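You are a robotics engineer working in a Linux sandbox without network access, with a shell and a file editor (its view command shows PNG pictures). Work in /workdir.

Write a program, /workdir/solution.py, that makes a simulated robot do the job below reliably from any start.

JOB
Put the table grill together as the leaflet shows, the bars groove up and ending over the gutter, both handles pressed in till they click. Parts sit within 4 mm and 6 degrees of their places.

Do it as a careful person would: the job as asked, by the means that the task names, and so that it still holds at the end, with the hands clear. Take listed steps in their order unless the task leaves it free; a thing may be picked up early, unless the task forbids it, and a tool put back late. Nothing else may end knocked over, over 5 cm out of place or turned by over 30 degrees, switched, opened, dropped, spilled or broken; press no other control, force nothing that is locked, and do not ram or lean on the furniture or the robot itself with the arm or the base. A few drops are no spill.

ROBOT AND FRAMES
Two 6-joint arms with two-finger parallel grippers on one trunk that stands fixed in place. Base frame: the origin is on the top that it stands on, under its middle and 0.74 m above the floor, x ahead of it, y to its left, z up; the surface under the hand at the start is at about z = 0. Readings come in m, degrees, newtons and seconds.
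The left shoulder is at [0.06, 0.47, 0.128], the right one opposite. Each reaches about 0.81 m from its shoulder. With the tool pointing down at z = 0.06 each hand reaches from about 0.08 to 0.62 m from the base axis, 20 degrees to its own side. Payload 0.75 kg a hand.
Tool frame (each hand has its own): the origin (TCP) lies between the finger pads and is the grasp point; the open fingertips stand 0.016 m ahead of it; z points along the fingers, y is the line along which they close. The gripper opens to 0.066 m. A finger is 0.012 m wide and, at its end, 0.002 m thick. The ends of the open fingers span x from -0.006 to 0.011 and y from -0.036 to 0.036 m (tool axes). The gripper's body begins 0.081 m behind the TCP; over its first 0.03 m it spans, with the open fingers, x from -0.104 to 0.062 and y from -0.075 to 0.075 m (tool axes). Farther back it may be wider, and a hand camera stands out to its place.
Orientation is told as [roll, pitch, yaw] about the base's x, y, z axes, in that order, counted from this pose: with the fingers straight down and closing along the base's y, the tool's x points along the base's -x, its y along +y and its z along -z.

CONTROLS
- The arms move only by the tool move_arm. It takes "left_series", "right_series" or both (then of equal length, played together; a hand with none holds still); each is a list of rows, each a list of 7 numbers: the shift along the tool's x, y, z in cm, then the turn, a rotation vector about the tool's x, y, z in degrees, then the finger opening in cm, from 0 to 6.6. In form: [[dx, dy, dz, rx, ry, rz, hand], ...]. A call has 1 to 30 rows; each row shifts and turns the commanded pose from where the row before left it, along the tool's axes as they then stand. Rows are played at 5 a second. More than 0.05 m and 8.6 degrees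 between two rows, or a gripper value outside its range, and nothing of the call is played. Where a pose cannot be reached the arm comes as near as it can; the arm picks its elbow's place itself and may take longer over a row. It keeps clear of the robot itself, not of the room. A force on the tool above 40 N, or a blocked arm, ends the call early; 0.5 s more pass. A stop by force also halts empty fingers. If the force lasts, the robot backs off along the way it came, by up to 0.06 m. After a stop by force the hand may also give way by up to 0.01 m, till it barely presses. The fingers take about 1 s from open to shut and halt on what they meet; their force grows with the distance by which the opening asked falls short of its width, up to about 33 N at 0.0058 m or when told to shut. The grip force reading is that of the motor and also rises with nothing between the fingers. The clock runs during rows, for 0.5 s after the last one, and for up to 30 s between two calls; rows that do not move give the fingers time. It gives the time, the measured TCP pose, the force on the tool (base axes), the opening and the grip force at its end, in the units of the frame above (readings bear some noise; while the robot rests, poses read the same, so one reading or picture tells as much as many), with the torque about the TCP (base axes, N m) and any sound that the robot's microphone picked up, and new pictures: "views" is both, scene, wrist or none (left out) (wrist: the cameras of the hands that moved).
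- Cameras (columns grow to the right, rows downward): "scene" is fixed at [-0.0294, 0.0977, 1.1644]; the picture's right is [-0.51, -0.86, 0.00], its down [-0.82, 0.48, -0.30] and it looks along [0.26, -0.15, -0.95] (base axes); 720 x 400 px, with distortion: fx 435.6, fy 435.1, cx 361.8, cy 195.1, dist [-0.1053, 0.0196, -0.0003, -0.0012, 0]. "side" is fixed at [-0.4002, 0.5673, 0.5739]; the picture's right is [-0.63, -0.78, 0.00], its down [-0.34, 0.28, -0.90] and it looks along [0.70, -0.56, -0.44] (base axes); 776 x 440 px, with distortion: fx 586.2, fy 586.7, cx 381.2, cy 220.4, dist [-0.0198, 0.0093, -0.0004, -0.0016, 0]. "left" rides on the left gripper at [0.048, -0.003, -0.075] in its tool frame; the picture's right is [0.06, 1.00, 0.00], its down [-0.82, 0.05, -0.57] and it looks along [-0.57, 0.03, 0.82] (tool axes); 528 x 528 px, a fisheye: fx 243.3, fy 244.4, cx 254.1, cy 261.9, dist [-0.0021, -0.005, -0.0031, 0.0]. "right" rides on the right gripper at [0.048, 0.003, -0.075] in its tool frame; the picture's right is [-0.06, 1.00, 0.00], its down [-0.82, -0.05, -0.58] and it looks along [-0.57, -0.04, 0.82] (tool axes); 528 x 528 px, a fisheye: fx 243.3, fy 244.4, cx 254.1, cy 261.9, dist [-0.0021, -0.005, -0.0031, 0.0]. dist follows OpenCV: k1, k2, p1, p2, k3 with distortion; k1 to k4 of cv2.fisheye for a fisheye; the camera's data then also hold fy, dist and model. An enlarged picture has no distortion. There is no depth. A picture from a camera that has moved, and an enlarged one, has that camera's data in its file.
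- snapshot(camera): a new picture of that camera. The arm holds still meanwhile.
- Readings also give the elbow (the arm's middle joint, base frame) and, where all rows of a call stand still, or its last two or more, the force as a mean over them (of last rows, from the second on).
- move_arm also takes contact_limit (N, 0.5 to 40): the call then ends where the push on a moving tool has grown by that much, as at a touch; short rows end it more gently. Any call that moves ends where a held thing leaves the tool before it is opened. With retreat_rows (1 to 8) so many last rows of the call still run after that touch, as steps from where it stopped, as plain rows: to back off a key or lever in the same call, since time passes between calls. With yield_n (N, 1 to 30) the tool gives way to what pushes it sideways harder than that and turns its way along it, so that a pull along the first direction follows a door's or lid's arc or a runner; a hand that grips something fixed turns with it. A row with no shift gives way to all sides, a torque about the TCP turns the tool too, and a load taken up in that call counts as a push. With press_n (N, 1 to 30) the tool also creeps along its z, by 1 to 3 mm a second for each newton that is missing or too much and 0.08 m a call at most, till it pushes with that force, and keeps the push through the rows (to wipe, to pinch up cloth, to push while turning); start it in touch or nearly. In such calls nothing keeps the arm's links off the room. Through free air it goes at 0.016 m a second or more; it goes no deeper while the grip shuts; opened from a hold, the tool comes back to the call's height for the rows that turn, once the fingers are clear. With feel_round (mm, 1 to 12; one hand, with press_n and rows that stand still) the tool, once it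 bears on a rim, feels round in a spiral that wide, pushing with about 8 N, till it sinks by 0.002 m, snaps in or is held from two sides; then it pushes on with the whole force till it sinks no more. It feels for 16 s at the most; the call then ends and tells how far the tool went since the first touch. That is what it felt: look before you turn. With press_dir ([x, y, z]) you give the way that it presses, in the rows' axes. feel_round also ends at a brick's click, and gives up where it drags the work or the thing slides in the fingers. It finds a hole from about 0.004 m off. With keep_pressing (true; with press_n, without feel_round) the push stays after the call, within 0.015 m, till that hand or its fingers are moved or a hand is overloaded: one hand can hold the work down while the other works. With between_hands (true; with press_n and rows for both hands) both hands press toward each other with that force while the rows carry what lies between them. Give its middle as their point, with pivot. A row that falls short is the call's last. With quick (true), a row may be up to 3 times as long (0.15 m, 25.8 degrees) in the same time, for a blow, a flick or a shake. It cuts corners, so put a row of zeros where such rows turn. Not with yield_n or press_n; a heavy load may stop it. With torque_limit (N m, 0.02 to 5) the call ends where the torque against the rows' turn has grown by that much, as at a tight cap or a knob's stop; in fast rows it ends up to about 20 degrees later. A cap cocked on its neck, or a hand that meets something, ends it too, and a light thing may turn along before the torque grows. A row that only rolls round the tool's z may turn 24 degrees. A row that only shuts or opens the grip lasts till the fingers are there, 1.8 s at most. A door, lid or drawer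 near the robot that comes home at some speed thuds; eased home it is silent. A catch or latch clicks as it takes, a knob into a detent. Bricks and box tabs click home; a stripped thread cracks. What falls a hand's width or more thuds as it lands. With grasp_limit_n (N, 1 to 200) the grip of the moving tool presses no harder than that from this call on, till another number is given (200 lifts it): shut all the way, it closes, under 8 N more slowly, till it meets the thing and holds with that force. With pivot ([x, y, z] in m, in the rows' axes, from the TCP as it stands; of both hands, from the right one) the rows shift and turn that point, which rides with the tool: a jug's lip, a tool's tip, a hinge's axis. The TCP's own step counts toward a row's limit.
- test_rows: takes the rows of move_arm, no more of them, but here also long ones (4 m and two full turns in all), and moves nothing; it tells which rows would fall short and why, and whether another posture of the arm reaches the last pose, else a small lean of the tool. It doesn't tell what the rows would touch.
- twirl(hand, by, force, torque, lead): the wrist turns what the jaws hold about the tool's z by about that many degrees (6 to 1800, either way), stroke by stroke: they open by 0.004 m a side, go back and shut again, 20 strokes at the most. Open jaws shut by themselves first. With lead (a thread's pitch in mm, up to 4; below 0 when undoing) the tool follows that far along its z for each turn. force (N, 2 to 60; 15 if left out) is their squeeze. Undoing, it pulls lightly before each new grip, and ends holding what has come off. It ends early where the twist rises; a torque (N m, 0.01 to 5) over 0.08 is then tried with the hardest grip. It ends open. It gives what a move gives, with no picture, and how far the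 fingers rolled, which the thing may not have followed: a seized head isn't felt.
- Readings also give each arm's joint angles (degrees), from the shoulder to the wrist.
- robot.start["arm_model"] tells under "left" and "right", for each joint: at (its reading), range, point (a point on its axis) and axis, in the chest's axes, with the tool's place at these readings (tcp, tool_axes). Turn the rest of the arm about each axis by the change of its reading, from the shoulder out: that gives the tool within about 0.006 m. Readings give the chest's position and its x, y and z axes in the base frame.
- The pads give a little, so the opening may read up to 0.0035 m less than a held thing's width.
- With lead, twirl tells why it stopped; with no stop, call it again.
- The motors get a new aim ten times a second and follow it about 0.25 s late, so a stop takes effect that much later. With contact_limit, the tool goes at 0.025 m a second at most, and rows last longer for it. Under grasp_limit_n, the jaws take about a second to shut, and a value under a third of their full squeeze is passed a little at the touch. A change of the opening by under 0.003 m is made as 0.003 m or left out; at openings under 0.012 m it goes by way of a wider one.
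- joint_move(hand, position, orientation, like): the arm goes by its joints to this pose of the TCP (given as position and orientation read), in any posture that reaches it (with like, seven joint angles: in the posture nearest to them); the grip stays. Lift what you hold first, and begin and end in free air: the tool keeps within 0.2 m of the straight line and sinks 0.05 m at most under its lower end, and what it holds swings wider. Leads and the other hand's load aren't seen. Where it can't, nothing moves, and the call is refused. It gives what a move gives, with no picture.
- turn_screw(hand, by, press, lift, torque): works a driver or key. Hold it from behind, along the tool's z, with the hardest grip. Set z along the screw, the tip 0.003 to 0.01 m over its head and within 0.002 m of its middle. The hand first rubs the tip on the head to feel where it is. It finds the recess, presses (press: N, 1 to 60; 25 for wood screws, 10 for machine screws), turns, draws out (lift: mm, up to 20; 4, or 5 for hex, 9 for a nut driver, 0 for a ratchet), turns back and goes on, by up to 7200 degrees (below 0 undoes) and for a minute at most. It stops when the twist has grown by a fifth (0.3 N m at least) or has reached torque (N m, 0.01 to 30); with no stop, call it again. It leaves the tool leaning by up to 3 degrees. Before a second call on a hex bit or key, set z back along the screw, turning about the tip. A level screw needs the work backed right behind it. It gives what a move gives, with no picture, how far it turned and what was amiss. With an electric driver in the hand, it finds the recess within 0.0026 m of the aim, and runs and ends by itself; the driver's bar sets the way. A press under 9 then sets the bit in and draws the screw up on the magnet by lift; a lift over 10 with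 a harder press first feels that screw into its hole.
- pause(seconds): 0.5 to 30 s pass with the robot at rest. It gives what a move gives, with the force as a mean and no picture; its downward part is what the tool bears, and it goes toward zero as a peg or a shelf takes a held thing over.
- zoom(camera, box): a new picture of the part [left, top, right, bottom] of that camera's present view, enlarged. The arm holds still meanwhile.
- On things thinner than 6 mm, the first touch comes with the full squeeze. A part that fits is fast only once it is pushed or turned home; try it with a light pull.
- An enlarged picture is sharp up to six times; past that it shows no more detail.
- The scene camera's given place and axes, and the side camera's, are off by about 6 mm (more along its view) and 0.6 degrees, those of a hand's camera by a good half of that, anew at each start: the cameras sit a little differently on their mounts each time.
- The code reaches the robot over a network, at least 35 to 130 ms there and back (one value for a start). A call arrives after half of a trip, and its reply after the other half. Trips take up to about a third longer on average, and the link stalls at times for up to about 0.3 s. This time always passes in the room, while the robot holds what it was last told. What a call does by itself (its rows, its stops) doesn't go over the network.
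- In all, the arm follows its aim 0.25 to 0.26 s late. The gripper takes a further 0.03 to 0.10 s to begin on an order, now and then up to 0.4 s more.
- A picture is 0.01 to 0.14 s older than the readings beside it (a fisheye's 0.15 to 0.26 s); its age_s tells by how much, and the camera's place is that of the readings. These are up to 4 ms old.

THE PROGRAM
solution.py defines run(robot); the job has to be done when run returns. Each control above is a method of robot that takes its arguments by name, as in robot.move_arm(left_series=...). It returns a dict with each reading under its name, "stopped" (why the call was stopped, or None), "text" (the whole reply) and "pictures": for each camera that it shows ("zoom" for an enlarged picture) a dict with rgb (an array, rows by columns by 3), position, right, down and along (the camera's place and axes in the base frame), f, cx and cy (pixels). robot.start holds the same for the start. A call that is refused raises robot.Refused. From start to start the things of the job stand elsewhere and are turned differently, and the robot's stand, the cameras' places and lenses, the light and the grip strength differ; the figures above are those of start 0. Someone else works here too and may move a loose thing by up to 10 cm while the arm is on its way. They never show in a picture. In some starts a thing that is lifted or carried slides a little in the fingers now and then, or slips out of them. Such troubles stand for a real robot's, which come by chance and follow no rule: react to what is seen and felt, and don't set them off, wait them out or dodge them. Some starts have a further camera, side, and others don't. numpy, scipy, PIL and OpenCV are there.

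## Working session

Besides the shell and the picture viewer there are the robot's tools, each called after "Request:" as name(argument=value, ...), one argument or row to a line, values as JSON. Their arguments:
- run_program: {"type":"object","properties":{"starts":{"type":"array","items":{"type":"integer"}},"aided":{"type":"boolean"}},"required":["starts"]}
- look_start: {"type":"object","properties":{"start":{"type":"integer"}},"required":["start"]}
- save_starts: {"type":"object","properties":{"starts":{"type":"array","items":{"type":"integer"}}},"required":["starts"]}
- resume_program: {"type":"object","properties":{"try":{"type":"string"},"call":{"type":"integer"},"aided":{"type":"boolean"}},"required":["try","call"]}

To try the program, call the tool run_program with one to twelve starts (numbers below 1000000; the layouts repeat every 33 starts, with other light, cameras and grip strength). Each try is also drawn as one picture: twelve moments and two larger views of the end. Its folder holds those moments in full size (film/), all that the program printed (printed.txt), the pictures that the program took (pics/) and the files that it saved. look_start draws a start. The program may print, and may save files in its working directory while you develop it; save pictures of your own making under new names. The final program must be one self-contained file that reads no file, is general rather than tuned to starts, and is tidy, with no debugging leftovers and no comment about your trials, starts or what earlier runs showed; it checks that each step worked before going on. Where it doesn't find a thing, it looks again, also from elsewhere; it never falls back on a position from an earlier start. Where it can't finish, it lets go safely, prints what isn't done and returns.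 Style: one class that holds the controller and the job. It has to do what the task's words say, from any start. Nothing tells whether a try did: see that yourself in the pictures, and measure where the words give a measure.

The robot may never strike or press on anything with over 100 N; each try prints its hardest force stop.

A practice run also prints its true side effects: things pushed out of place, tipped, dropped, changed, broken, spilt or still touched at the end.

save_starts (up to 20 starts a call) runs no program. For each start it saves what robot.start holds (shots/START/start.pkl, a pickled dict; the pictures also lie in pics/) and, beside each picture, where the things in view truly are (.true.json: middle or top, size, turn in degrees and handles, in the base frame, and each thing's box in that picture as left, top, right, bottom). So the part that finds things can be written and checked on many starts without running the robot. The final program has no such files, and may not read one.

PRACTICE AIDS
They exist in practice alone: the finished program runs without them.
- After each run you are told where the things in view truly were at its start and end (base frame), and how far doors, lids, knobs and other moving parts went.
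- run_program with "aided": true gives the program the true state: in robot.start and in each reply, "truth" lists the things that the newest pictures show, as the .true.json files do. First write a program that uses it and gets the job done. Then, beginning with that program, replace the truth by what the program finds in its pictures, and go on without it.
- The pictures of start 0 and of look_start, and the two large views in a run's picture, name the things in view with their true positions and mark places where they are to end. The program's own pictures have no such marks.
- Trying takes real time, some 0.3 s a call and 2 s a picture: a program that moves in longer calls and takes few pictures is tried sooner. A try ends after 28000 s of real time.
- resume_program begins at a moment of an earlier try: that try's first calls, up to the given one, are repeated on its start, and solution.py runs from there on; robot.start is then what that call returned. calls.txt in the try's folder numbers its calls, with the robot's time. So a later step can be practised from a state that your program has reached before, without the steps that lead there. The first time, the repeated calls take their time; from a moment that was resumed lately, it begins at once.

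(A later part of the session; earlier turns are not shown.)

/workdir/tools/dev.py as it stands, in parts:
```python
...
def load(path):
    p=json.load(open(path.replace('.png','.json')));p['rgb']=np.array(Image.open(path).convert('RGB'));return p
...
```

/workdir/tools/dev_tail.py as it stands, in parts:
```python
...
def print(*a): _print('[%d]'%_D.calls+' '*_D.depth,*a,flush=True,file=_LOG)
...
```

```bash
cd /workdir && cat src/f_job.py | sed -n 561,1060p
```

```text
        """The cost of holding something at each of the tool poses: above CRAMPED where the fingers must squeeze in."""
        slack = np.min([self.joints_for(hand, T)[1] for T in (tools, backed(tools), raised(tools, height))], axis=0)
        cost = np.full(len(tools), np.inf)
        usable = np.flatnonzero((slack > 2 * DEG) & (tools[:, 2, 2] < -0.4))
        if len(usable):
            spheres = gripper_spheres(tools[usable], widths[usable] + 0.006)
            room = np.minimum(clearance(spheres, solids + self.furniture, 0.008), height_of(spheres) + 0.003)
            arm = clearance(forearm_spheres(hand.arm, self.joints_for(hand, tools[usable])[0]), solids + self.furniture)
            tight = ((0.008 - room) / 0.004) ** 2 + 10 * np.maximum(0.5 - room / MM, 0)
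            cost[usable] = (np.where((room > -2.5 * MM) & (arm > 0.02), tight, np.inf)
                            + np.maximum(1 - slack[usable] / (15 * DEG), 0))
        return cost

    def picking_costs(self, hand, thing):
        """The cost of taking a thing up with each grasp. After failures, chance has a say in it."""
        grasps = grasps_of(thing.kind)
        chance = min(self.failures, 4) * self.rng.random(len(grasps.T))
        return grasps.cost + chance + self.rate(hand, thing.T @ grasps.T, grasps.width, self.solids(thing))

    def seating_costs(self, step, thing):
        """For each hand's name, the cost of building the part in with each grasp, whichever way round."""
        grasps, costs = grasps_of(step.kind), {}
        for hand in self.hands:
            least = np.full(len(grasps.T), np.inf)
            rated = self.rate(hand, self.firebox.T @ step.loose @ grasps.T, grasps.width, self.solids(thing), step.hover)
            np.minimum.at(least, grasps.family, np.where(rated < CRAMPED, rated, np.inf))
            costs[hand.name] = step.care * grasps.cost + least[grasps.family]
        return costs

    def meeting(self, giver, kind, held, taken):
        """A pose in the air at which the giver, with grasp `held`, and the other hand, with `taken`, both reach the part."""
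        count, taker = 4000, self.other(giver)
        parts = pose(self.rng.uniform([0.18, -0.2, 0.12], [0.5, 0.2, 0.34], (count, 3)),
                     Rotation.from_quat(self.rng.normal(size=(count, 4))).as_matrix())
        tools = parts[:, None] @ np.array([held, backed(held), taken, backed(taken)])
        (q, a), (p, b) = self.joints_for(giver, tools[:, :2]), self.joints_for(taker, tools[:, 2:])
        q, p, slack = q[:, 0], p[:, 0], np.minimum(a, b).min(1)
        cost = (2 * np.maximum(tools[:, ::2, 2, 2], 0).sum(1) - 3 * np.minimum(slack, 0.3) + 5 * parts[:, 2, 3]
                + 0.2 * (np.abs(q[:, 3:]).sum(1) + np.abs(p[:, 3:]).sum(1))
                + 0.7 * (norm((parts - self.firebox.T)[:, :2, 3], axis=1) < 0.17) - 2 * (kind == "pan") * parts[:, 2, 2])
        solids = self.solids(giver.load) + self.furniture
        for k in [k for k in np.argsort(cost) if slack[k] > 5 * DEG][:30]:
            spheres, part = gripper_spheres(tools[k], WIDE_OPEN), shape_spheres(SHAPES[kind], parts[k])
            arms = forearm_spheres(giver.arm, q[k]), forearm_spheres(taker.arm, p[k])
            every = np.vstack([*spheres, part, *arms])
            if (height_of(every) > 0.06 and clearance(every, solids) > 0.035
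                    and clearance(np.vstack([*spheres[2:], arms[1], part]), link_solids(giver.arm, q[k])) > 0.02
                    and clearance(np.vstack([*spheres[:2], arms[0], part]), link_solids(taker.arm, p[k])) > 0.02):
                return parts[k]
        return None

    def relay(self, hand, kind, held, width, seating):
        """The cheapest hand-over from the grasp `held` that leads to the seat, at once or by handing back."""
        grasps, onward = grasps_of(kind), seating[self.other(hand).name]
        for _ in range(2):
            options = np.argsort(onward)[:min(np.isfinite(onward).sum(), 600)]
            if len(options):
                costs = HAND_OVER + onward[options] + crowding(kind, held, width, options)
                for k in [k for k in np.argsort(costs) if np.isfinite(costs[k])][:5]:
                    place = self.meeting(hand, kind, held, grasps.T[options[k]])
                    if place is not None:
                        return Record(cost=costs[k], grasp=options[k], place=place)
            if "back" not in seating:
                seating["back"] = {}
            if hand.name not in seating["back"]:
                own, options = seating[hand.name], np.argsort(grasps.cost)[:900]
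                back = np.full(len(own), np.inf)
                for k in [k for k in np.argsort(own) if np.isfinite(own[k])][:40:5]:
                    back[options] = np.minimum(back[options], own[k] + crowding(kind, grasps.T[k], grasps.width[k], options))
                seating["back"][hand.name] = HAND_OVER + grasps.cost + back
            onward = seating["back"][hand.name]
        return None

    def plan_pick(self, thing, step, hands):
        """The hand and grasp with which a thing gets to its seat most easily."""
        grasps, seating, plans = grasps_of(step.kind), self.seating_costs(step, thing), []
        picking = [(hand, self.picking_costs(hand, thing)) for hand in hands]
        for hand, costs in picking:
            direct = costs + seating[hand.name] - grasps.cost
            plans += [(direct.min(), hand, direct.argmin()), (costs.min() + PUT_DOWN, hand, costs.argmin())]
        for hand, costs in picking:
            order = np.argsort(costs)
            for k in order[np.unique(np.geomspace(1, max(np.isfinite(costs).sum(), 1), 14).astype(int)) - 1]:
                if costs[k] + HAND_OVER < min(plan[0] for plan in plans):
                    relay = self.relay(hand, step.kind, grasps.T[k], grasps.width[k], seating)
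                    plans += [(costs[k] + relay.cost, hand, k)] if relay else []
        cost, hand, grasp = min(plans, key=lambda plan: plan[0])
        return Record(cost=cost, hand=hand, grasp=grasp)

    def choose(self, step):
        """The loose part that lies on the grill, or else is easiest to build in; and a hand to measure it with."""
        loose = self.loose(step.kind)
        middles = [apply(inv(self.firebox.T), middle_of(t.kind, t.T)) for t in loose]
        loose = [t for t, (x, y, z) in zip(loose, middles) if abs(x) < 0.15 and -0.125 < y < 0.085 and z > 0.03] or loose
        if not loose:
            raise Lost(f"no {step.kind} is to be seen")
        seating, grasps, options = self.seating_costs(step, loose[0]), grasps_of(step.kind), []
        for thing, hand in itertools.product(loose, self.hands):
            costs = self.picking_costs(hand, thing)
            cost = min((costs + seating[hand.name] - grasps.cost).min(),
                       costs.min() + HAND_OVER + min(seating[self.other(hand).name].min(), 2 * HAND_OVER),
                       100 + norm(thing.T[:3, 3] - hand.arm.shoulder))
            options.append((cost - thing.merit, thing, hand))
        return min(options, key=lambda option: option[0])[1:]

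    def opening_for(self, T, width, solids):
        """The opening that leaves the fingers most room, between the part and what stands round it."""
        margins = np.array([1.7, 2.3, 3, 4, 5, 6, 8]) * MM
        room = clearance(gripper_spheres(np.tile(T, (len(margins), 1, 1)), width + 2 * margins), solids, 0.008)
        return width + 2 * margins[np.argmax(np.minimum(margins, room) + 0.1 * np.sign(room.max()) * margins)]

    # ------------------------------------------------------------ handling

    def close_on(self, hand, thing, width):
        """Shuts the fingers and takes the thing as the hand's load, centred between them."""
        before, hand.opening = hand.opening, 0.0
        self.play(hand, [], still=3)
        if not width - 0.0045 < hand.gap < width + 0.003:
            self.open_to(hand, max(before, hand.gap + 0.01))
            raise Trouble(f"the fingers did not close on the {thing.kind} as they should")
        hand.load, hand.width, hand.hold = thing, width, inv(self.tool(hand)) @ thing.T

    def let_go(self, hand, opening):
        hand.load = None
        hand.opening = float(np.clip(opening, 0.012, WIDE_OPEN))
        self.play(hand, [], still=3)
        self.glide(hand, backed(self.tool(hand)), 0.01, still=2)

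    def reach_for(self, hand, thing, grasp, solids):
        """Brings the open fingers round a thing, after a last look from close by."""
        grasps, shape = grasps_of(thing.kind), SHAPES[thing.kind]
        self.open_to(hand, self.opening_for(thing.T @ grasps.T[grasp], grasps.width[grasp], solids + [(shape, thing.T)]))
        self.travel(hand, backed(thing.T @ grasps.T[grasp]), still=2)
        sight = self.look(hand, thing, closely=False)
        fit = fit_pose([sight], shape, thing.T, spread(1.5, 1))
        if fit.count > 15 and fit.support < 0.4:
            raise Lost(f"the {thing.kind} has gone")
        thing.T = fit.T
        T = thing.T @ grasps.T[grasp]
        self.glide(hand, backed(T, 0.024))
        self.settle(hand, backed(T, 0.024), 1.3 * MM)
        free = hand.force
        self.glide(hand, T, 0.005)
        for _ in range(2):
            if (T - self.tool(hand))[:3, 3] @ T[:3, 2] > 0.003 and (free - hand.force) @ T[:3, 2] > 14:
                self.glide(hand, backed(T), 0.008, unload=True)
                raise Trouble("the fingers land on something")
            self.settle(hand, T, 1.3 * MM, 1)

    def pointing_at(self, tips, deviation):
        """Tool poses with the fingertips at these points, turned and leaning by chance; and how far they lean."""
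        leans = self.rng.normal(0, deviation, tips.shape) * [1, 1, 0]
        axes = Rotation.from_rotvec(leans).as_matrix() @ about(2, self.rng.uniform(0, 2 * np.pi, len(tips))) @ DOWN_AXES
        return pose(tips - 16 * MM * axes[..., 2], axes), norm(leans, axis=1)

    def pushes(self, thing, way):
        """Poses of the shut fingers behind or on a thing from which they can move it that way, with costs."""
        shape, count = SHAPES[thing.kind], 600
        on_top, middle = self.rng.random(count) < 0.3, middle_of(thing.kind, thing.T)
        edges, tops = apply(thing.T, shape.mid), apply(thing.T, top_points(shape, thing.T))
        edges, tops = (points[self.rng.integers(len(points), size=count)] for points in (edges, tops))
        behind = edges - 0.008 * way / norm(way) - 0.005 * UP
        tips = np.where(on_top[:, None], tops, np.maximum(behind, [-1, -1, 0.001]))
        tools, leans = self.pointing_at(tips, 0.25)
        room = clearance(gripper_spheres(tools, 0.0), [(shape, thing.T)])
        costs = 8 * on_top + (np.cross(tips - middle, way)[:, 2] / norm(way) / 0.03) ** 2 + 5 * leans
        usable = room > np.where(on_top, -0.003, 0.003)
        tools[on_top, 2, 3] -= 0.005
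        return tools[usable], costs[usable]

    def plan_push(self, thing):
        """The hand, its pose and the way for a push that gives the fingers most room round a part."""
        shape, solids, start, ways = SHAPES[thing.kind], self.solids(thing), thing.T, []
        given = np.minimum(clearances(shape_spheres(shape, start), solids), 0.001) - 0.002
        for angle, length in itertools.product(range(0, 360, 30), (0.012, 0.025, 0.05, 0.08)):
            way = length * (level(start) @ spin(z=angle))[:3, 0]
            path = np.array([shifted(start, way * u) for u in (0.3, 0.6, 1)])
            if (clearances(shape_spheres(shape, path), solids) > given).all():
                thing.T = path[-1]
                ways.append((min(min(self.picking_costs(hand, thing).min() for hand in self.hands), 40 - 100 * length), way))
                thing.T = start
        plans = [Record(cost=np.inf)]
        for cost, way in sorted(ways, key=lambda pair: pair[0])[:12]:
            tools, costs = self.pushes(thing, way)
            for hand in self.hands if len(tools) else ():
                total = cost + costs + sum(self.rate(hand, pose(way * u) @ tools, np.full(len(tools), -0.006), solids)
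                                           for u in (0, 0.6, 1.2)) / 2
                plans.append(Record(cost=total.min(), hand=hand, T=tools[total.argmin()], way=way))
        return min(plans, key=lambda plan: plan.cost)

    def nudge(self, thing, push):
        """Pushes or drags a part along with the shut fingertips."""
        hand, T, way = push.hand, push.T, push.way
        self.retire(self.other(hand))
        hand.opening = 0.0
        self.travel(hand, backed(T), still=2)
        self.glide(hand, backed(T, 0.012))
        self.settle(hand, backed(T, 0.012))
        self.sink(hand, T)
        thing.T, thing.merit, self.fallen = shifted(thing.T, way), 30, [thing]
        self.glide(hand, shifted(T, way * (1 + 0.009 / norm(way))), 0.004)
        self.glide(hand, backed(self.tool(hand)), 0.008, unload=True)

    def pick(self, step):
        """Takes up a part for this step, and gives the hand that holds it; none if the part is at a seat already."""
        thing, hand = self.choose(step)
        self.inspect(hand, thing)
        if any(self.register(each, thing) for each in STEPS if each.kind == step.kind and each.name not in self.placed):
            return None
        thing.merit -= 5
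        plan = self.plan_pick(thing, step, self.hands)
        if plan.hand is not hand and np.isfinite(plan.cost):
            hand = plan.hand
            self.inspect(hand, thing)
            plan = self.plan_pick(thing, step, [hand])
        grasps = grasps_of(thing.kind)
        tight = self.rate(hand, thing.T @ grasps.T[[plan.grasp]], grasps.width[[plan.grasp]], self.solids(thing))[0]
        on_table = middle_of(thing.kind, thing.T)[2] < 0.025
        if not np.isfinite(plan.cost) or (tight > CRAMPED and self.failures % 3 != 1 and (on_table or self.failures % 3)):
            push = self.plan_push(thing)
            if push.cost < (tight + 10 if np.isfinite(plan.cost) else np.inf):
                self.nudge(thing, push)
                raise Trouble(f"the {thing.kind} had to be pushed free")
        if not np.isfinite(plan.cost):
            raise Trouble(f"no hand gets at the {thing.kind}")
        self.reach_for(hand, thing, plan.grasp, self.solids(thing))
        self.close_on(hand, thing, grasps.width[plan.grasp])
        self.glide(hand, raised(self.tool(hand), 0.05), 0.008)
        return hand

    def hand_over(self, giver, relay):
        taker, thing = self.other(giver), giver.load
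        self.retire(taker)
        self.travel(giver, relay.place @ inv(giver.hold), still=2)
        self.weigh_up(giver)
        self.reach_for(taker, thing, relay.grasp, self.arm_solids(giver))
        self.close_on(taker, thing, grasps_of(thing.kind).width[relay.grasp])
        self.let_go(giver, giver.width + 0.012)
        self.retire(giver)
        return taker

    def sink(self, hand, T):
        """Goes down toward T till the hand is borne up, and gives the height at which that was."""
        free, height = hand.force[2], (self.tool(hand) - T)[2, 3]
        for _ in range(12):
            before = height
            self.glide(hand, raised(T, max(height - 0.007, -0.002)), 0.003)
            height = (self.tool(hand) - T)[2, 3]
            if height < 0.0005 or (hand.force[2] - free > 6 and before - height < 0.005):
                break
        return height

    def lower(self, hand, goal, mouth, lead):
        """Lowers the load into its guides, `lead` to the side; where it lands on their rim, it lifts and tries anew.

        Tells whether it went down.
        """
        T, height = shifted(goal @ inv(hand.hold), lead), mouth
        for attempt in range(5):
            aim = shifted(T, [*self.rng.normal(0, attempt * 0.15 * MM, 2), 0])
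            self.glide(hand, raised(aim, height + 0.009), unload=attempt > 0)
            for above in (0.006, 0.004, 0.0025):
                now = (self.tool(hand) - T)[2, 3]
                self.settle(hand, raised(aim, min(height + above, max(now - 0.001, height + 0.001))), 0.5 * MM, 1)
            height = self.sink(hand, aim)
            if height < (0.006 if hand.load.kind == "handle" else 0.0022):
                break
        else:
            self.glide(hand, raised(T, mouth + 0.02), 0.008, still=2, unload=True)
            return False
        down = self.tool(hand)
        for push in (2, 3.5, 5) if lead.any() else ():
            self.glide(hand, shifted(down, -push * lead), 0.002, unload=True)
            if (T - self.tool(hand))[:3, 3] @ lead > lead @ lead:
                break
        self.play(hand, [hand.q], unload=True)
        return True

    def seen_at_seat(self, step, thing):
        """The fit of a part about its seat, from where the hands are."""
        self.loosen_firebox(1, 0.5)
        sights = [self.look(hand, thing) for hand in self.hands]
        return fit_pose(sights, SHAPES[thing.kind], self.firebox.T @ step.seat, spread(3, 3))

    def stands_in_holes(self, step, handle):
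        fit = self.seen_at_seat(step, handle)
        distance, angle = mismatch("handle", fit.T, self.firebox.T @ step.seat)
        return fit.support > 0.5 and distance < 7 * MM and angle < 6 * DEG

    def install(self, hand, step):
        thing, planned = hand.load, hand.hold
        self.retire(self.other(hand))
        within = inv(self.firebox.T) @ self.goal_for(hand, step)[0]
        self.travel(hand, raised(self.firebox.T @ within, step.hover) @ inv(hand.hold), still=2)
        self.clicked = False
        for _ in range(4):
            self.loosen_firebox(1, 0.5)
            sights = self.weigh_up(hand)
            if not any(sight.anchored for sight in sights):
                if not any(self.go_and_look(self.other(hand), self.firebox).anchored for _ in range(2)):
                    raise Lost("the firebox is not where it was")
                self.weigh_up(hand)
            if norm(twist_between(planned, hand.hold) * np.repeat([1, 0.08], 3)) > 0.02:
                raise Trouble(f"the {thing.kind} has shifted in the fingers")
            goal = self.firebox.T @ within
            self.glide(hand, raised(goal, step.hover) @ inv(hand.hold))
            if self.lower(hand, goal, step.mouth, self.firebox.T[:3, :3] @ step.lead):
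                if step.kind != "handle" or self.clicked or self.stands_in_holes(step, thing):
                    break
                self.glide(hand, raised(self.tool(hand), step.hover), 0.008, still=2)
        else:
            raise Trouble(f"the {thing.kind} does not go down")
        self.let_go(hand, self.opening_for(self.tool(hand), hand.width, self.solids()))
        thing.T, thing.merit = self.firebox.T @ step.seat, 30
        self.verify(step, thing)

    def plan_press(self, handle):
        """A hand, and a pose in which its shut fingertips lie across the top of a handle's grip."""
        along = self.rng.uniform(-0.012, 0.012, 1500)
        tools, leans = self.pointing_at(handle.T[:3, 3] + along[:, None] * handle.T[:3, 0] + 9.2 * MM * UP, 0.15)
        costs = np.array([self.rate(hand, tools, np.zeros(len(tools)), self.solids(handle)) for hand in self.hands])
        costs += (along / 0.012) ** 2 + (leans / 0.15) ** 2 + 8 * (tools[:, :3, 0] @ handle.T[:3, 0]) ** 2
        costs += min(self.failures, 3) * self.rng.random((2, 1))
        if not np.isfinite(costs.min()):
            raise Trouble("no hand gets at the handle")
        which, k = np.unravel_index(costs.argmin(), costs.shape)
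        return self.hands[which], tools[k]

    def press_home(self, handle):
        """Presses a handle straight down, harder and harder till it clicks."""
        (hand, T), self.clicked = self.plan_press(handle), False
        self.retire(self.other(hand))
        hand.opening = 0.0
        self.travel(hand, backed(T), still=2)
        self.glide(hand, raised(T, 0.008))
        self.settle(hand, raised(T, 0.006))
        try:
            self.sink(hand, T)
            for force in (12, 18, 24, 29, 33, 35, 36, 36):
                if not self.clicked and norm((T - self.tool(hand))[:3, 3]) < 0.009:
                    self.bear_down(hand, force)
        finally:
            handle.home = self.clicked
        self.play(hand, [hand.q], still=2, unload=True)
        self.glide(hand, backed(self.tool(hand)))
        if not handle.home:
            raise Trouble("the handle does not click")

    def verify(self, step, thing):
        """Makes sure that a part just let go sits at its seat."""
        fit = self.seen_at_seat(step, thing)
        if not (step.kind == "handle" and self.clicked):
            if fit.support < 0.4:
                raise Lost(f"the {thing.kind} is not at its seat")
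            thing.T = fit.T
        if not self.register(step, thing):
            raise Trouble(f"the {thing.kind} does not sit right")
        thing.home |= self.clicked

    def register(self, step, thing):
        """Counts a part as built in for this step if it lies at the step's seat, and tells whether it does."""
        distance, angle = mismatch(thing.kind, thing.T, self.firebox.T @ step.seat)
        if distance < 3.2 * MM and angle < 4.5 * DEG:
            thing.within, thing.home = inv(self.firebox.T) @ thing.T, step.kind != "handle"
            self.placed[step.name] = thing
        return step.name in self.placed

    def goal_for(self, hand, step):
        """The way round in which the hand best builds in its load as it now holds it, and the cost of that."""
        goals = self.firebox.T @ step.loose @ symmetries(step.kind)
        costs = self.rate(hand, goals @ inv(hand.hold), np.full(len(goals), hand.width), self.solids(hand.load), step.hover)
        return goals[costs.argmin()], costs.min()

    def free_spots(self, hand, rests):
        """Poses of the load, in any of these rests, at which the hand can leave it on the table; the nearest first."""
        count, solids = 6000, self.solids(hand.load)
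        spots = pose(self.rng.uniform([0.08, -0.55, 0], [0.55, 0.55, 0], (count, 3)),
                     about(2, self.rng.uniform(0, 2 * np.pi, count)))
        spots = spots @ np.array(rests)[self.rng.integers(len(rests), size=count)]
        spots = spots[np.argsort(np.abs(spots[:, 1, 3]) + 0.3 * spots[:, 0, 3])]
        spots = spots[self.joints_for(hand, spots @ inv(hand.hold))[1] > 5 * DEG][:1500]
        spots = spots[clearance(shape_spheres(SHAPES[hand.load.kind], spots), solids + self.furniture) > 0.025]
        return spots[self.rate(hand, spots @ inv(hand.hold), np.full(len(spots), hand.width), solids) < 2]

    def put_down(self, hand, step=None):
        """Lays the load on a free spot of the table: for a step, on one from which that is easier."""
        thing = hand.load
        upright = pose(axes=DOWN_AXES) @ hand.hold
        upright = shifted(upright, -UP * apply(upright, SHAPES[thing.kind].corners)[:, 2].min())
        spots = self.free_spots(hand, [rest_pose(thing.kind, *rest[:2]) for rest in RESTS[thing.kind][:2]])
        spots = spots if len(spots) else self.free_spots(hand, [upright])
        if not len(spots):
            raise Trouble(f"no place to put the {thing.kind} down")
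        spot, least = spots[0], np.inf
        for thing.T in spots[:120:6] if step else ():
            cost = self.plan_pick(thing, step, self.hands).cost
            spot, least = (thing.T, cost) if cost < least else (spot, least)
            if least < HAND_OVER:
                break
        T = spot @ inv(hand.hold)
        self.retire(self.other(hand))
        self.travel(hand, raised(T, 0.06))
        self.glide(hand, raised(T, 0.012 if step else 0.06))
        height = self.sink(hand, T)
        self.play(hand, [hand.q], unload=True)
        self.let_go(hand, self.opening_for(self.tool(hand), hand.width, self.solids()))
        thing.T, thing.merit, self.fallen = spot, 30, [thing]
        if step and height > 0.005:
            raise Lost(f"the {thing.kind} does not lie on the table")

    def build_in(self, step):
        hand = next((hand for hand in self.hands if hand.load), None) or self.pick(step)
        for _ in range(5):
            if not hand:
                return None
            if self.goal_for(hand, step)[1] < 4 * CRAMPED:
                return self.install(hand, step)
            relay = self.relay(hand, step.kind, inv(hand.hold), hand.width, self.seating_costs(step, hand.load))
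            if relay and (step.kind != "cup" or relay.cost < 2 * HAND_OVER):
                hand = self.hand_over(hand, relay)
            else:
                self.put_down(hand, step)
                hand = self.pick(step)
        raise Trouble(f"the {step.kind} does not get to its seat")

    # ------------------------------------------------------------ the job

    def back_off(self):
        """Takes the hands out of whatever they are near."""
        for hand in sorted(self.hands, key=lambda hand: bool(hand.load)):
            if not hand.load and hand.opening == 0:
                self.open_to(hand, hand.width + 0.01)
            if self.rooms(hand, hand.q).min() < 0.02:
                T = self.tool(hand)
                q, slack = self.joints_for(hand, np.array([raised(T, 0.05), backed(T), raised(backed(T, 0.03), 0.03)]))
                q = np.vstack([q[slack > -2 * DEG], hand.q - [0, 0.1, 0, 0, 0, 0]])
                room = self.rooms(hand, np.linspace(hand.q, q, 5)[1:]).min(-1).sum(0)
                self.follow(hand, [q[room.argmax()]], 0.008)
            if hand.inverted:
                self.unbend(hand)

    def empty_hands(self):
        for hand in self.hands:
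            if hand.load:
                self.put_down(hand)

    def open_steps(self):
        return [step for step in STEPS if step.name not in self.placed or not self.placed[step.name].home]

    def build(self):
        """Takes the steps in their order, each again after a trouble, and checks the grill at the end."""
        troubles, lost, checked = collections.Counter(), True, False
        while self.open_steps() or not checked:
            steps = self.open_steps() or STEPS[-1:]
            step = next((s for s in steps if s.kind == steps[0].kind and troubles[s.name] < PATIENCE), None)
            if not step:
                return
            self.failures = troubles[step.name]
            try:
                self.back_off()
                if lost:
                    self.empty_hands()
                    self.take_stock(step.kind)
                    lost = False
                elif step.name not in self.placed:
                    self.build_in(step)
                elif not self.placed[step.name].home:
                    self.press_home(self.placed[step.name])
                else:
                    self.check_grill()
                    checked = not self.open_steps()
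                    if not checked:
                        raise Trouble("the grill has been disturbed")
            except (Trouble, self.robot.Refused, np.linalg.LinAlgError) as trouble:
                print(f"{step.name}: {trouble}")
                troubles[step.name] += 1
                lost = lost or isinstance(trouble, Lost) or troubles[step.name] % 3 == 0

    def finish(self):
        """Lets go of everything, takes the hands away and tells what is left undone."""
        for action in (self.back_off, self.empty_hands, self.back_off, *(functools.partial(self.retire, h) for h in self.hands)):
            with contextlib.suppress(Trouble, self.robot.Refused):
                action()
        undone = ", ".join(step.name for step in self.open_steps())
        print(f"Not done: {undone}." if undone else "The grill is put together.")


def run(robot):
    builder = GrillBuilder(robot)
    try:
        builder.build()
    finally:
        builder.finish()
```

```bash
cd /workdir && sed -n 284,308p src/f_job.py; cat tools/sumrun.py; python3 tools/sumrun.py 034_start11 2>/dev/null | cut -c1-200 | head -80
```

```text
        view = make_view(self.robot.snapshot(camera=hand.name)["pictures"][hand.name])
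        camera = self.firebox and self.anchor(hand, view)
        sight = self.sight(hand, view, hand.q, subject)
        sight.anchored, sight.wide = camera is not None, view
        sight.camera, sight.doubt = (camera, CAMERA_NOISE) if sight.anchored else (sight.camera, 6 * CAMERA_NOISE)
        points = apply(inv(sight.camera) @ subject.T, SHAPES[subject.kind].corners)
        pixels = project(view, points)
        size = max(np.ptp(pixels, axis=0).max() * 1.3, 0.2 * view.f[0] / norm(points.mean(0)))
        corners = (pixels.min(0) + pixels.max(0)) / 2 + np.array([[-0.5], [0.5]]) * size
        if closely and size < 300 and in_view(view, corners.mean(0), 90):
            area = np.clip(corners, 0, view.size).astype(int).ravel().tolist()
            sight.view = make_view(self.robot.zoom(camera=hand.name, box=area)["pictures"]["zoom"])
        return sight

    def telling(self, sight, subject):
        """What a sight would tell about the subject's pose, as an information matrix."""
        mid, half = seen_pieces(sight, SHAPES[subject.kind], subject.T)
        if len(mid) < 8:
            return np.zeros((6, 6))
        *_, jacobian, weight = edge_motion(sight.view, sight.camera, mid, half, subject.T[:3, 3])
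        from_camera = lever(subject.T[:3, 3] - sight.camera[:3, 3])
        edges = (jacobian.T * weight) @ jacobian / 6 + 1e-6 * np.eye(6)
        return inv(inv(edges) + from_camera @ CAMERA_NOISE @ from_camera.T)

    def go_and_look(self, hand, subject, earlier=(), distances=(0.16, 0.26), lowest=35, margin=0.03):
"""Compact digest of dev logs: python3 tools/sumrun.py 029 [full]"""
import sys,glob,re
for f in sorted(sum((glob.glob('/workdir/runs/%s*/dev.txt'%a) for a in sys.argv[1:] if a[0].isdigit()),[])):
    print('==',f.split('/')[-2]);cur=[];
    for l in open(f):
        m=re.match(r'\[(\d+)\]\s*(.*)',l)
        if not m: cur.append(l.strip()[:110]) if ('Error' in l or 'Refused' in l) else 0;continue
        n,s=m.groups()
        if s.startswith('plan_pick'): cur.append(s.split(' cost')[0].split()[-1][0].upper()+'%.0f'%float(s.split('cost ')[1].split()[0]))
        elif s.startswith('hand_over'): cur.append('HO')
        elif s.startswith('put_down'): cur.append('PD')
        elif s.startswith('take_stock'): cur.append('STOCK' if 'saved' not in s else '(%s)'%s[10:].split('saved')[0].strip())
        elif s.startswith(('DROP','strays')): cur.append('\n     '+re.sub(r'array|[\s,]+',' ',s)[:230])
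        elif s.startswith('press_home'): cur.append('PRESS')
        elif s.startswith('sink'): cur.append('s%.0f'%float(s.split()[-1]))
        elif s.startswith('TROUBLE'): cur.append('\n     !![%s] %s'%(n,re.sub(r"['\[\],]|_play2|play|follow",'',s[8:])[:130]))
        elif s.startswith('TEXT'): cur.append('<%s>'%re.sub(r"; the commanded pose.*?one|['\[\]]|stopped in row \d+|\(the readings.*?\)",'',s[5:])[:70])
        elif s.startswith('verify'): cur.append(re.sub(r'\s+',' ',s.split('off seat')[1]))
        elif s.startswith(('build_in','calibrate','END')):
            print(' %s[%s] %s %s'%(s.split(' saved')[0].replace('build_in ','') if s[0]=='b' else s[:9],n,' '.join(cur),re.findall(r't=\d+|sim.*',s)[-1]));cur=[]
    if cur: print('  ..',' '.join(cur))
== 034_start11
 calibrate[54] STOCK t=135
 brick 1[84] (pan:0.54 han:0.54 han:0.48 bar:0.41 n=20) R3 s2  [-1.3 0.5 -0.4] [-1. 0.2 0. ] t=188
 brick 2[128] R4 s2 s-0  [ 0.8 -0.9 -0.3] [-0.3 -0.2 -0. ] t=268
 ember pan[164] R0 s0  [-0.6 -0.1 0.6] [ 0. -0.4 0.3] t=337
 grease cup[199] R2 s-0  [-0.1 -0.8 0.7] [-0.2 -0.1 -0.1] t=399
 gutter[232] R0 s1  [-0. 1.9 -0.8] [ 1.4 0.3 -0.1] t=462
 upper rail[271] L1 s-0  [-0.2 0.1 0. ] [ 0.4 -0.1 0. ] t=530
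 lower rail[306] L0 s1  [0.9 0.2 0.1] [0.5 0.2 0.1] t=587
 bar 1[344] L0 s1  [ 0. -0.4 0.6] [-0.1 -0. 0.2] t=655
 bar 2[381] L2 s0  [-0.1 -0.7 0.2] [-0.1 0.3 0.2] t=720
 bar 3[421] L5 s0  [ 0.6 -0.6 0.6] [0.1 0.7 0.1] t=788
 bar 4[455] L7 s0  [0.1 0.2 0.7] [-0. 1.3 0.1] t=850
 bar 5[491] L13 s2  [-0.5 -1.7 0.6] [ 0. 0.5 -0.8] t=915
 bar 6[553] L12 HO s0  [-0.3 -0. 0.6] [-0.2 -0.9 -0.8] t=1042
 handle 1[602] L4 s1  [-0.3 -0.2 1.5] [ 0.2 0.3 -0. ] t=1133
 handle 2[675] PRESS s-0 <heard: snap> R14 HO s0  [0.2 0.5 0.8] [-0.1 -0.1 -0.2] t=1272
 END sim 1[698] PRESS s0 <heard: snap> sim 1330 real 1641
```

```bash
cd /workdir && cat tools/dev_tail.py; cat src/e_steps.py; ls runs/034_start11 | head -30
```

```text
# ================= dev hooks (never in the final file)
import pickle, time, traceback, sys, os, base64, zlib
np.set_printoptions(precision=1, suppress=True, linewidth=220)
_D = Record(calls=0, t0=time.time(), b=None, n=0, truth=[], sim=0, depth=0, log=[], moves=[])
_KIND={'grill firebox':'firebox','fire brick':'brick','ember pan':'pan','grease cup':'cup','grease gutter':'gutter','notched rail':'rail','grooved grill bar':'bar','wooden grill handle':'handle'}
_NAME={id(v):k for k,v in SHAPES.items()}
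_NAME.update({id(FINGER):'FINGER',id(PALM):'PALM',id(LINK):'LINK'});_D.dump=[];_D.pics=[]
_mv=make_view
def make_view(p):
    v=_mv(p);v.number=len(_D.pics);q=dict(p);q['rgb']=cv2.imencode('.jpg',np.asarray(p['rgb'])[...,::-1],[1,95])[1];_D.pics.append(q);return v
_print=print
_LOG=open('dev.txt','w')
def print(*a): _print('[%d]'%_D.calls+' '*_D.depth,*a,flush=True,file=_LOG)
class _Spy:
    def __init__(s,r): s.r=r;s.start=r.start;s.Refused=r.Refused
    def __getattr__(s,name):
        f=getattr(s.r,name)
        def g(**kw):
            r=f(**kw);_D.calls+=1;_D.sim=r.get('time',_D.sim);_D.last=r if 'left_ft_force' in r else getattr(_D,'last',0)
            if name=='move_arm': _D.moves.append((kw,{k:v for k,v in r.items() if k not in('pictures','truth')},[(h.load and h.load.kind) for h in _D.b.hands]))
            if r.get('truth'): _D.truth=r['truth']
            odd=[l for l in r['text'].split('\n') if not l.startswith(('time','left','right','chest','stops so far')) and name in('move_arm','pause')]
            if odd: print('  TEXT',odd)
            return r
        return g
def _draw(sight,shape,T):
    v=sight.view;im=np.ascontiguousarray((255*np.clip((v.image-16)/255.,0,1)**.65).astype(np.uint8))
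    mid,half=seen_pieces(sight,shape,T);M=inv(sight.camera)
    for p,q in zip(project(v,apply(M,mid-.4*half)),project(v,apply(M,mid+.4*half))):
        cv2.line(im,tuple(np.round(p*16).astype(int)),tuple(np.round(q*16).astype(int)),(0,255,0),1,cv2.LINE_AA,4)
    return cv2.resize(im,(528,528)) if im.shape[:2]!=(528,528) else im
_fit=fit_pose
def fit_pose(sights,shape,T,cov,tries=48):
    r=_fit(sights,shape,T,cov,tries);who={'refit.<locals>.fitted':'refit','weigh_up.<locals>.fitted':'weigh'}.get(sys._getframe(1).f_code.co_qualname[13:],sys._getframe(1).f_code.co_name);k=_NAME.get(id(shape))
    if who in('judge',): return r
    tw=twist_between(T,r.T);s=''
    fr=sys._getframe(1).f_locals;h=fr.get('hand') if who=='anchor' else None
    _D.dump.append(dict(who=who,call=_D.calls,kind=k,T=T,cov=cov,tries=tries,out=r.T,support=r.support,count=r.count,truth=_D.truth,
        hand=h and (h.name,h.q-h.offsets,h.load and h.load.kind,h.lag),
        sights=[(x.view.number,x.camera,x.doubt,[(_NAME[id(a)],b) for a,b in x.blockers]) for x in sights]))
    if k in _KIND.values() and _D.truth:
        c=[np.array(t['centre'])-middle_of(k,r.T) for t in _D.truth if _KIND.get(t['name'])==k]
        if c: s='truth-fit %s'%(min(c,key=norm)*1000)
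    line='fit %s/%s n=%d sup %.2f/%s firm %.2f cnt %d d %s %s %s'%(who,k,len(sights),r.support,'/'.join('%.2f'%e for e in r.each),r.firmness,r.count,tw[:3]*1000,tw[3:]/DEG,s)
    if who=='anchor':
        if VERBOSE>3 or (r.count>60 and min(r.support,r.firmness)<.45 and VERBOSE): print(' ',line)
        return r
    if who in('inspect','is_astray') and VERBOSE<4 and r.support>.5: return r
    if who=='is_astray': print(' ',line);return r
    if who=='inspect': return r
    _D.log.append((line,sights,shape,r.T,r.support,r))
    return r
def _flush():
    if not _D.log: return
    n=max(len(l[1]) for l in _D.log);last=[l for l in _D.log if len(l[1])==n]
    line,sights,shape,T,_,_=max(last,key=lambda l:conviction(l[5]))
    if VERBOSE>3:
        for l in last: print(' ',l[0])
    else: print(' ',line,' others',sorted([round(float(l[4]),2) for l in last])[::-1][:6] if len(last)>1 else '')
    cv2.imwrite('o%04d_%s.jpg'%(_D.calls,line.split()[1].replace('/','_')),np.hstack([_draw(s,shape,T) for s in sights[-3:]])[...,::-1]);_D.log=[]
def _wrap(name,show=None):
    f=getattr(GrillBuilder,name,None)
    if not f: return
    def g(self,*a,**kw):
        _flush()
        tag=' '.join(getattr(x,'name',None) or getattr(x,'kind','') for x in a if isinstance(x,Record))
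        if show is None: print(name,tag);_D.depth+=1
        try: r=f(self,*a,**kw)
        except Trouble as e:
            _flush()
            if not hasattr(e,'told'): e.told=1;print('TROUBLE',e,_miss2(self,*a) if name=='settle' else '',[x.name for x in traceback.extract_tb(sys.exc_info()[2]) if x.name!='g'])
            raise
        finally:
            if show is None: _D.depth-=1
        _flush()
        if show: s=show(self,r,*a);s and print(name,tag,s)
        return r
    setattr(GrillBuilder,name,g)
def _state(b):
    d={k:v for k,v in vars(b).items() if k!='robot' and not callable(v)}
    d['furniture']=None;d['first_views']=[]
    for h in d['hands']: h.lens.image=None
    return pickle.dumps(d)
def _miss(s,r,h,T,*a):
    t=twist_between(T,s.tool(h));return VERBOSE>3 and '%s %s lag %s F %s'%(t[:3]*1000,t[3:]/DEG,h.lag/DEG,np.array(_D.last[h.name+'_ft_force']))
def _miss2(s,h,T,*a):
    t=twist_between(T,s.tool(h));return '%s %s lag %s F %s q %s'%(t[:3]*1000,t[3:]/DEG,h.lag/DEG,h.force,h.q/DEG)
def _plan(s,p,thing,*a):
    G=grasps_of(thing.kind).T[p.grasp];return '%s cost %.1f at %s z %s'%(p.hand.name,p.cost,G[:3,3]*1000,np.round(G[:3,2],1))
def _saved(s,r,*a):
    open('state_%04d.pkl'%_D.calls,'wb').write(_state(s));return 'saved t=%.0f real %.0f'%(_D.sim,time.time()-_D.t0)
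def _within(s,r,step,thing):
    t=min((twist_between(step.seat@S,inv(s.firebox.T)@thing.T) for S in symmetries(step.kind)),key=lambda t:norm(t[3:]));return 'off seat %s %s'%(t[:3]*1000,t[3:]/DEG)
for _n in('pick','hand_over','install','put_down','take_stock','press_home','seek','nudge','check_grill','finish'): _wrap(_n)
for _n in('inspect','weigh_up','reach_for','stands_in_holes'): _wrap(_n,lambda *a:'')
_wrap('register',lambda s,r,st,t:r and sys._getframe(2).f_code.co_name!='verify' and 'READOPTED');_wrap('settle',_miss);_wrap('plan_pick',_plan);_wrap('verify',_within)
_wrap('sink',lambda s,r,h,T:'%.1f'%(r*1000));_wrap('close_on',lambda s,r,h,*a:'gap %.1f'%(h.gap*1000))
_wrap('calibrate',lambda s,r:'%s t=%d'%([(h.offsets/DEG) for h in s.hands],_D.sim))
_wrap('take_stock',lambda s,r,*a:' '.join('%s:%.2f%s'%(t.kind[:3],t.score,'!'*(t.merit>10)) for t in s.things if hasattr(t,'score') and (t.score<.55 or t.merit>10) and not among(t,s.placed.values()))+' n=%d '%len(s.things)+_saved(s,r))
_wrap('build_in',_saved)
_play=GrillBuilder.play
def _play2(s,h,path,**kw):
    fr=sys._getframe(1)
    while fr and fr.f_code.co_name not in('lower','press_home'): fr=fr.f_back
    q0,l0=h.q.copy(),h.lag.copy()
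    try: return _play(s,h,path,**kw)
    finally:
        if fr and 'T' in fr.f_locals:
            T=fr.f_locals['T'];A=s.firebox.T[:3,:3].T;t=twist_between(T,s.tool(h))
            want=twist_between(T,s.tool(h,path[-1])) if len(path) else t*0
            m='%s want %s at %s %s F %s'%(''.join(k[0] for k in kw),A@want[:3]*1000,A@t[:3]*1000,A@t[3:]/DEG,A@_D.last[h.name+'_ft_force'])
            if VERBOSE>3 and len(path): m+=' ask %s got %s lag %s'%((path[-1]-q0)/DEG,(h.q-q0)/DEG,h.lag/DEG)
            if VERBOSE>2 or kw.get('press_n') or (VERBOSE>1 and sys._getframe(3).f_code.co_name=='sink'): print(' ',m)
GrillBuilder.play=_play2
_bd=GrillBuilder.bear_down
def _bd2(s,h,f):
    T=sys._getframe(1).f_locals['T'];_bd(s,h,f);A=s.firebox.T[:3,:3].T;t=twist_between(T,s.tool(h))
    print('  bear',h.name,f,'at',A@t[:3]*1000,A@t[3:]/DEG,'F',A@h.force,'lag',h.lag/DEG,'lean %.0f'%np.degrees(np.arccos(-T[2,2])))
GrillBuilder.bear_down=_bd2
_mc=make_chart
def make_chart(views,low,high):
    c=_mc(views,low,high);b=_D.b
    if b.first_views and views[0].number==b.first_views[0].number: return c
    _D.charts.append(dict(call=_D.calls,views=[(v.number,v.T) for v in views],low=low,high=high,truth=_D.truth,placed=[(t.kind,t.T) for t in b.placed.values()],
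      firebox=b.firebox and b.firebox.T,things=[(t.kind,t.T) for t in b.things]));return c
_D.charts=[]
_st=strays
def strays(chart,kind,known):
    t=time.time();r=_st(chart,kind,known);_D.charts[-1].update(kind=kind,known=[(k.kind,k.T) for k in known])
    print('strays %.0fs'%(time.time()-t),[('%.2f'%f.score,middle_of(kind,f.T)*1000) for f in r[:4]],'truth',[(np.array(t['centre'])*1000,t['tilt']) for t in _D.truth if _KIND.get(t['name'])==kind and not any(k.kind==kind and norm(middle_of(kind,k.T)-t['centre'])<.015 for k in known)]);return r
_follow=GrillBuilder.follow;_D.rng=np.random.default_rng(int(time.time()*1000)%10**6);_D.dropped=set()
def _follow2(s,h,corners,stride,**kw):
    if DROP and h.load and stride>.02 and h.load.kind in DROP[1] and len(s.placed) not in _D.dropped and _D.rng.random()<DROP[0]:
        _D.dropped.add(len(s.placed));u=_D.rng.random()**1.5*len(corners);C=[h.q,*corners];i=int(u)
        _follow(s,h,[*corners[:i],C[i]+(C[i+1]-C[i])*(u-i+.01)],stride);print('DROP',h.load.kind,h.load.T[:3,3]*1000)
        h.opening=min(h.width+.012,.066);s.play(h,[],still=4);h.opening=0.;s.play(h,[],still=4)
    return _follow(s,h,corners,stride,**kw)
GrillBuilder.follow=_follow2
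def run(robot):
    spy=_Spy(robot)
    if RESUME:
        _D.calls=RESUME[0];b=GrillBuilder.__new__(GrillBuilder);vars(b).update(pickle.loads(zlib.decompress(base64.b64decode(RESUME[1]))));b.robot=spy;b.clicked=False
        b.furniture=[(MAST,np.eye(4))]+[(FOOT,pose(h.arm.shoulder*[1,1,0])) for h in b.hands]
    else: b=GrillBuilder(spy)
    _D.b=b
    try: SCRIPT(b)
    except Exception: _flush();print(traceback.format_exc());_print('CRASH',traceback.format_exc()[-200:])
    pickle.dump((_D.dump,_D.pics,{k:v for k,v in robot.start.items() if k!='pictures'}),open('dump.pkl','wb'))
    pickle.dump(_D.charts,open('charts.pkl','wb'))
    pickle.dump(_D.moves,open('moves.pkl','wb'))
    print('END sim %.0f real %.0f'%(_D.sim,time.time()-_D.t0))
# ---------------------------------------------------------------- the leaflet's steps, and ways to hold the parts

def make_step(name, kind, place, slope=0.0, cant=0.0, mouth=8.0, yaw=0.0):
    """A part's seat in the firebox. It is let go canted about its lower edge; its guides begin `mouth` higher."""
    seat = pose(np.array(place) * MM) @ spin(x=slope) @ spin(z=yaw)
    edge = pose([0, -np.sign(cant) * SHAPES[kind].high[1], 0])
    return Record(name=name, kind=kind, seat=seat, loose=seat @ edge @ spin(x=cant) @ inv(edge), mouth=mouth * MM,
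                  lead=np.sign(cant) * np.array([0, 2.5 * MM, 0]),
                  care=3 if kind == "handle" else 1, hover=max(125 - place[2], mouth + 25) * MM)


STEPS = ([make_step(f"brick {n}", "brick", (0, s * 35.5, 32), cant=s * 9, mouth=6) for n, s in enumerate(SIDES, 1)]
         + [make_step("ember pan", "pan", (0, 0, 52), mouth=49),
            make_step("grease cup", "cup", (96, -104, 22.8), mouth=6),
            make_step("gutter", "gutter", (0, -99.5, 65.7)),
            make_step("upper rail", "rail", (0, 55, 83), mouth=18),
            make_step("lower rail", "rail", (0, -55, 78), mouth=18)]
         + [make_step(f"bar {n}", "bar", (x, -8, 99), slope=2.6, yaw=90) for n, x in enumerate(NOTCHES, 1)]
         + [make_step(f"handle {n}", "handle", (s * 134, 0, 130.8), mouth=20.5, yaw=90) for n, s in enumerate(SIDES, 1)])

# The parts that bar the way to a part once they are in.
COVERS = {"brick": ("pan",), "pan": ("rail",), "cup": ("gutter",), "gutter": ("bar",), "rail": ("bar",)}
# Pinches across a part's length: y and z of the fingertips, the hand's roll about x, the width (mm), and a cost.
PINCHES = {
    "brick": [(0, 7, 0, 50, 0), (0, 9, 10, 50, 5), (0, 9, -10, 50, 5), (0, 12.5, 12, 50, 12), (0, 12.5, -12, 50, 12)]
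             + [(s * 10, 10, -s * 90, 20, 1) for s in SIDES],
    "pan": [(s * 44.6, 5.5, 0, 1.8, 0) for s in SIDES],
    "cup": [(0, 14, 0, 36, 0), (0, 22, 0, 36, 1), (0, 20, 180, 36, 1)],
    "gutter": [(0, 5, 0, 26.6, 0), (0, 13, 180, 26.6, 0)] + [(s * 12.55, 5.5, 0, 1.5, 0.2) for s in SIDES]
              + [(-s * 4, 9, -s * 90, 18, 1) for s in SIDES],
    "rail": [(0, 9, 0, 4, 0), (0, 21, 180, 4, 0), (0, 19, 0, 4, 8)] + [(-s * 2, 15, -s * 90, 30, 0) for s in SIDES],
    "bar": [(0, 3.5, 0, 24, 0), (0, 7.5, 0, 24, 2.5), (0, 21, 180, 24, 0.5)]
           + [(-s * 7.5, 7.7, -s * 49, 21.5, 4) for s in SIDES],
    "handle": [(6 * np.sin(r * DEG), -6 * np.cos(r * DEG), r, 18.4, (r / 90) ** 2 / 2) for r in range(-135, 136, 15)],
}
# Pinches across a handle's peg: the place along it (mm), and a cost.
PEG_PINCHES = ((-25, 4), (-52, 6))
# Places along the part (mm), and the distance from its middle that costs one point.
SLIDES = {"brick": ((0, 10, 20), 10), "pan": ((0, 25, 50), 25), "cup": ((0,), 1), "gutter": ((0, 25, 50), 35),
          "rail": ((0, 38, 76), 45), "bar": ((0, 20, 40, 60), 35), "handle": ((0, 12, 28), 20)}


@functools.cache
def symmetries(kind):
    """Changes of a part's pose that leave it looking the same."""
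    turns = [spin(z=z) for z in range(0, 360, 15 if kind == "cup" else 180)]
    if kind == "brick":
        turns += [pose([0, 0, 20 * MM]) @ spin(x=180) @ T for T in turns]
    return np.array(turns)


@functools.cache
def grasps_of(kind):
    """Tool poses in the part's frame at which a hand can close on it; those that a symmetry links form a family."""
    slides, scale = SLIDES[kind]
    slides = sorted({s * x for x in slides for s in SIDES})
    tilts = range(-40, 41, 20) if kind == "handle" else range(-60, 61, 5 if kind == "cup" else 10)
    pinches = [(pose(np.array([x, y, z]) * MM) @ spin(x=roll + 180), width, cost + (x / scale) ** 2)
               for (y, z, roll, width, cost), x in itertools.product(PINCHES[kind], slides)]
    if kind == "handle":
        pinches += [(pose(np.array([28, 0, z]) * MM) @ spin(y=90) @ spin(x=roll) @ pose([0, 0, 5 * MM]), 6, cost)
                    for z, cost in PEG_PINCHES for roll in (60, 75, 90, 105, 120, -60, -75, -90, -105, -120)]
    rows = []
    for (T, width, cost), tilt, flip in itertools.product(pinches, tilts, (0, 180)):
        back = 6 * abs(np.sin(tilt * DEG)) + 8 * np.cos(tilt * DEG)
        T = T @ pose([0, 0, -back * MM]) @ spin(y=tilt) @ spin(z=flip) @ pose([0, 0, -8 * MM])
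        rows.append((T, width * MM, cost + (tilt / 30) ** 2))
    T, width, cost = map(np.array, zip(*rows))
    wide, shut = (clearance(gripper_spheres(T, width + extra), [(SHAPES[kind], np.eye(4))], 0.005) for extra in (0.01, 0))
    fits = np.flatnonzero((wide > 2 * MM) & (shut > (-0.3 if kind == "handle" else -3) * MM))
    T = (symmetries(kind)[:, None] @ T[fits]).reshape(-1, 4, 4)
    _, first, number = np.unique(T.round(5).reshape(-1, 16) + 0.0, axis=0, return_index=True, return_inverse=True)
    family, source = number.reshape(-1, len(fits)).min(0)[first % len(fits)], fits[first % len(fits)]
    return Record(T=T[first], width=width[source], cost=cost[source], family=family)


def crowding(kind, T, width, options):
    """The cost of closing a second hand at each of the grasps `options` while one holds the part at T."""
    grasps = grasps_of(kind)
    spheres = gripper_spheres(grasps.T[options], grasps.width[options] + 0.012)
    room = clearance(spheres, gripper_solids(T, width + 0.012), 0.015)
    return np.where(room > 0.006, (0.015 - room) / 0.005, np.inf)


def mismatch(kind, T, goal):
    """The distance and the angle by which a part lies off a goal, whichever way round."""
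    angles = [norm(twist_between(T, G)[3:]) for G in goal @ symmetries(kind)]
    angle = np.arccos(min(T[:3, 2] @ goal[:3, 2], 1)) if kind == "cup" else min(angles)
    return norm(middle_of(kind, T) - middle_of(kind, goal)), angle


def rolled(kind, T, eye):
    """A part's pose, and its other rests about the same axis, which look much the same from a distant eye."""
    rolls = {"bar": (0, 41, -41, 90, -90), "gutter": (0, 90, -90), "rail": (0, 90, -90),
             "handle": (0, 45, -45, 66, -66, 85, -85, 108, -108)}.get(kind, ())
    mark = np.zeros(3) if kind == "handle" else middle_of(kind, np.eye(4))
    ray, poses = apply(T, mark) - eye, [T]
    for roll in rolls:
        R = level(T) @ rest_pose(kind, roll, 0)
        R = shifted(R, eye + ray * (apply(R, mark)[2] - eye[2]) / ray[2] - apply(R, mark))
        if np.dot(mismatch(kind, R, T), (200, 5)) > 1:
            poses.append(R)
    return poses
calls.txt
charts.pkl
dev.txt
dump.pkl
film
film.png
moves.pkl
o0058_refit_brick.jpg
o0062_reach_for_brick.jpg
o0071_weigh_brick.jpg
o0084_seen_at_seat_brick.jpg
o0093_refit_brick.jpg
o0096_reach_for_brick.jpg
o0108_weigh_brick.jpg
o0128_seen_at_seat_brick.jpg
o0134_refit_pan.jpg
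o0139_reach_for_pan.jpg
o0148_weigh_pan.jpg
o0164_seen_at_seat_pan.jpg
o0172_refit_cup.jpg
o0177_reach_for_cup.jpg
o0187_weigh_cup.jpg
o0199_seen_at_seat_cup.jpg
o0206_refit_gutter.jpg
o0210_reach_for_gutter.jpg
o0219_weigh_gutter.jpg
o0232_seen_at_seat_gutter.jpg
o0238_refit_rail.jpg
o0243_reach_for_rail.jpg
o0256_weigh_rail.jpg
```

```bash
cd /workdir && ls runs/034_start11 | grep -v '^o0\|^state_' ; ls runs/034_start11/film runs/034_start11/pics | head -40; cat runs/034_start11/printed.txt | head; ls tools
```

```text
calls.txt
charts.pkl
dev.txt
dump.pkl
film
film.png
moves.pkl
pics
printed.txt
solution.py
runs/034_start11/film:
00_0s.png
01_63s.png
02_109s.png
03_155s.png
04_216s.png
05_305s.png
06_475s.png
07_651s.png
08_850s.png
09_996s.png
10_1171s.png
11_1330s.png

runs/034_start11/pics:
000_left.json
000_left.png
000_right.json
000_right.png
000_scene.json
000_scene.png
000_side.json
000_side.png
007_scene.json
007_scene.png
008_zoom.json
008_zoom.png
009_zoom.json
009_zoom.png
010_zoom.json
010_zoom.png
011_zoom.json
011_zoom.png
012_zoom.json
012_zoom.png
013_zoom.json
013_zoom.png
014_zoom.json
014_zoom.png
015_zoom.json
[]
build.py
collect.py
dev.py
dev_tail.py
ed.py
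fitdims.py
layouts.py
lib.py
mock.py
models0.py
mont.py
redo.py
sumrun.py
t_survey.py
truth.py
```

```bash
cd /workdir && cat tools/truth.py; cat > /tmp/tr.py <<'E'
import sys,pickle,numpy as np
np.set_printoptions(precision=1,suppress=True,linewidth=200)
for run in sys.argv[1:]:
    d=pickle.load(open(f'/workdir/runs/{run}/dump.pkl','rb'))[0]
    tr=[x['truth'] for x in d if x['truth']]
    t=tr[-1]
    fb=[x for x in t if 'firebox' in x['name']][0]
    if run==sys.argv[1]: print(fb)
    print('==',run,fb['centre'],fb.get('turn'))
    for x in t:
        if x is fb: continue
        print('  ',x['name'],np.array(x['centre'])*1000,x.get('turn'),x.get('tilt'))
E
python3 /tmp/tr.py 034_start11
```

```text
from lib import *
KIND={'grill firebox':'firebox','fire brick':'brick','ember pan':'pan','grease cup':'cup','grease gutter':'gutter','notched rail':'rail','grooved grill bar':'bar','wooden grill handle':'handle'}
def centre(kind,T): s=SHAPES[kind];return apply(T,(s.low+s.high)/2)
{'name': 'grill firebox', 'centre': [0.344, -0.037, 0.051], 'size': [0.286, 0.207, 0.101], 'yaw': -92.0, 'tilt': 0, 'foot_top_z': [0.0, 0.101]}
== 034_start11 [0.344, -0.037, 0.051] None
   fire brick [401. -40.  42.] None 0
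   fire brick [331. -36.  42.] None 0
   ember pan [366. -38.  62.] None 0
   grease cup [ 259. -130.   39.] None 0
   grease gutter [268. -34.  75.] None 0
   notched rail [312. -35.  93.] None 0
   notched rail [421. -41.  98.] None 0
   grooved grill bar [359.  20. 108.] None 3
   grooved grill bar [361.  58. 108.] None 3
   grooved grill bar [354. -94. 108.] None 3
   grooved grill bar [344. -56. 108.] None 3
   grooved grill bar [357. -18. 108.] None 3
   grooved grill bar [ 354. -132.  108.] None 3
   wooden grill handle [371.  96. 104.] None 0
   wooden grill handle [ 361. -172.  104.] None 0
```

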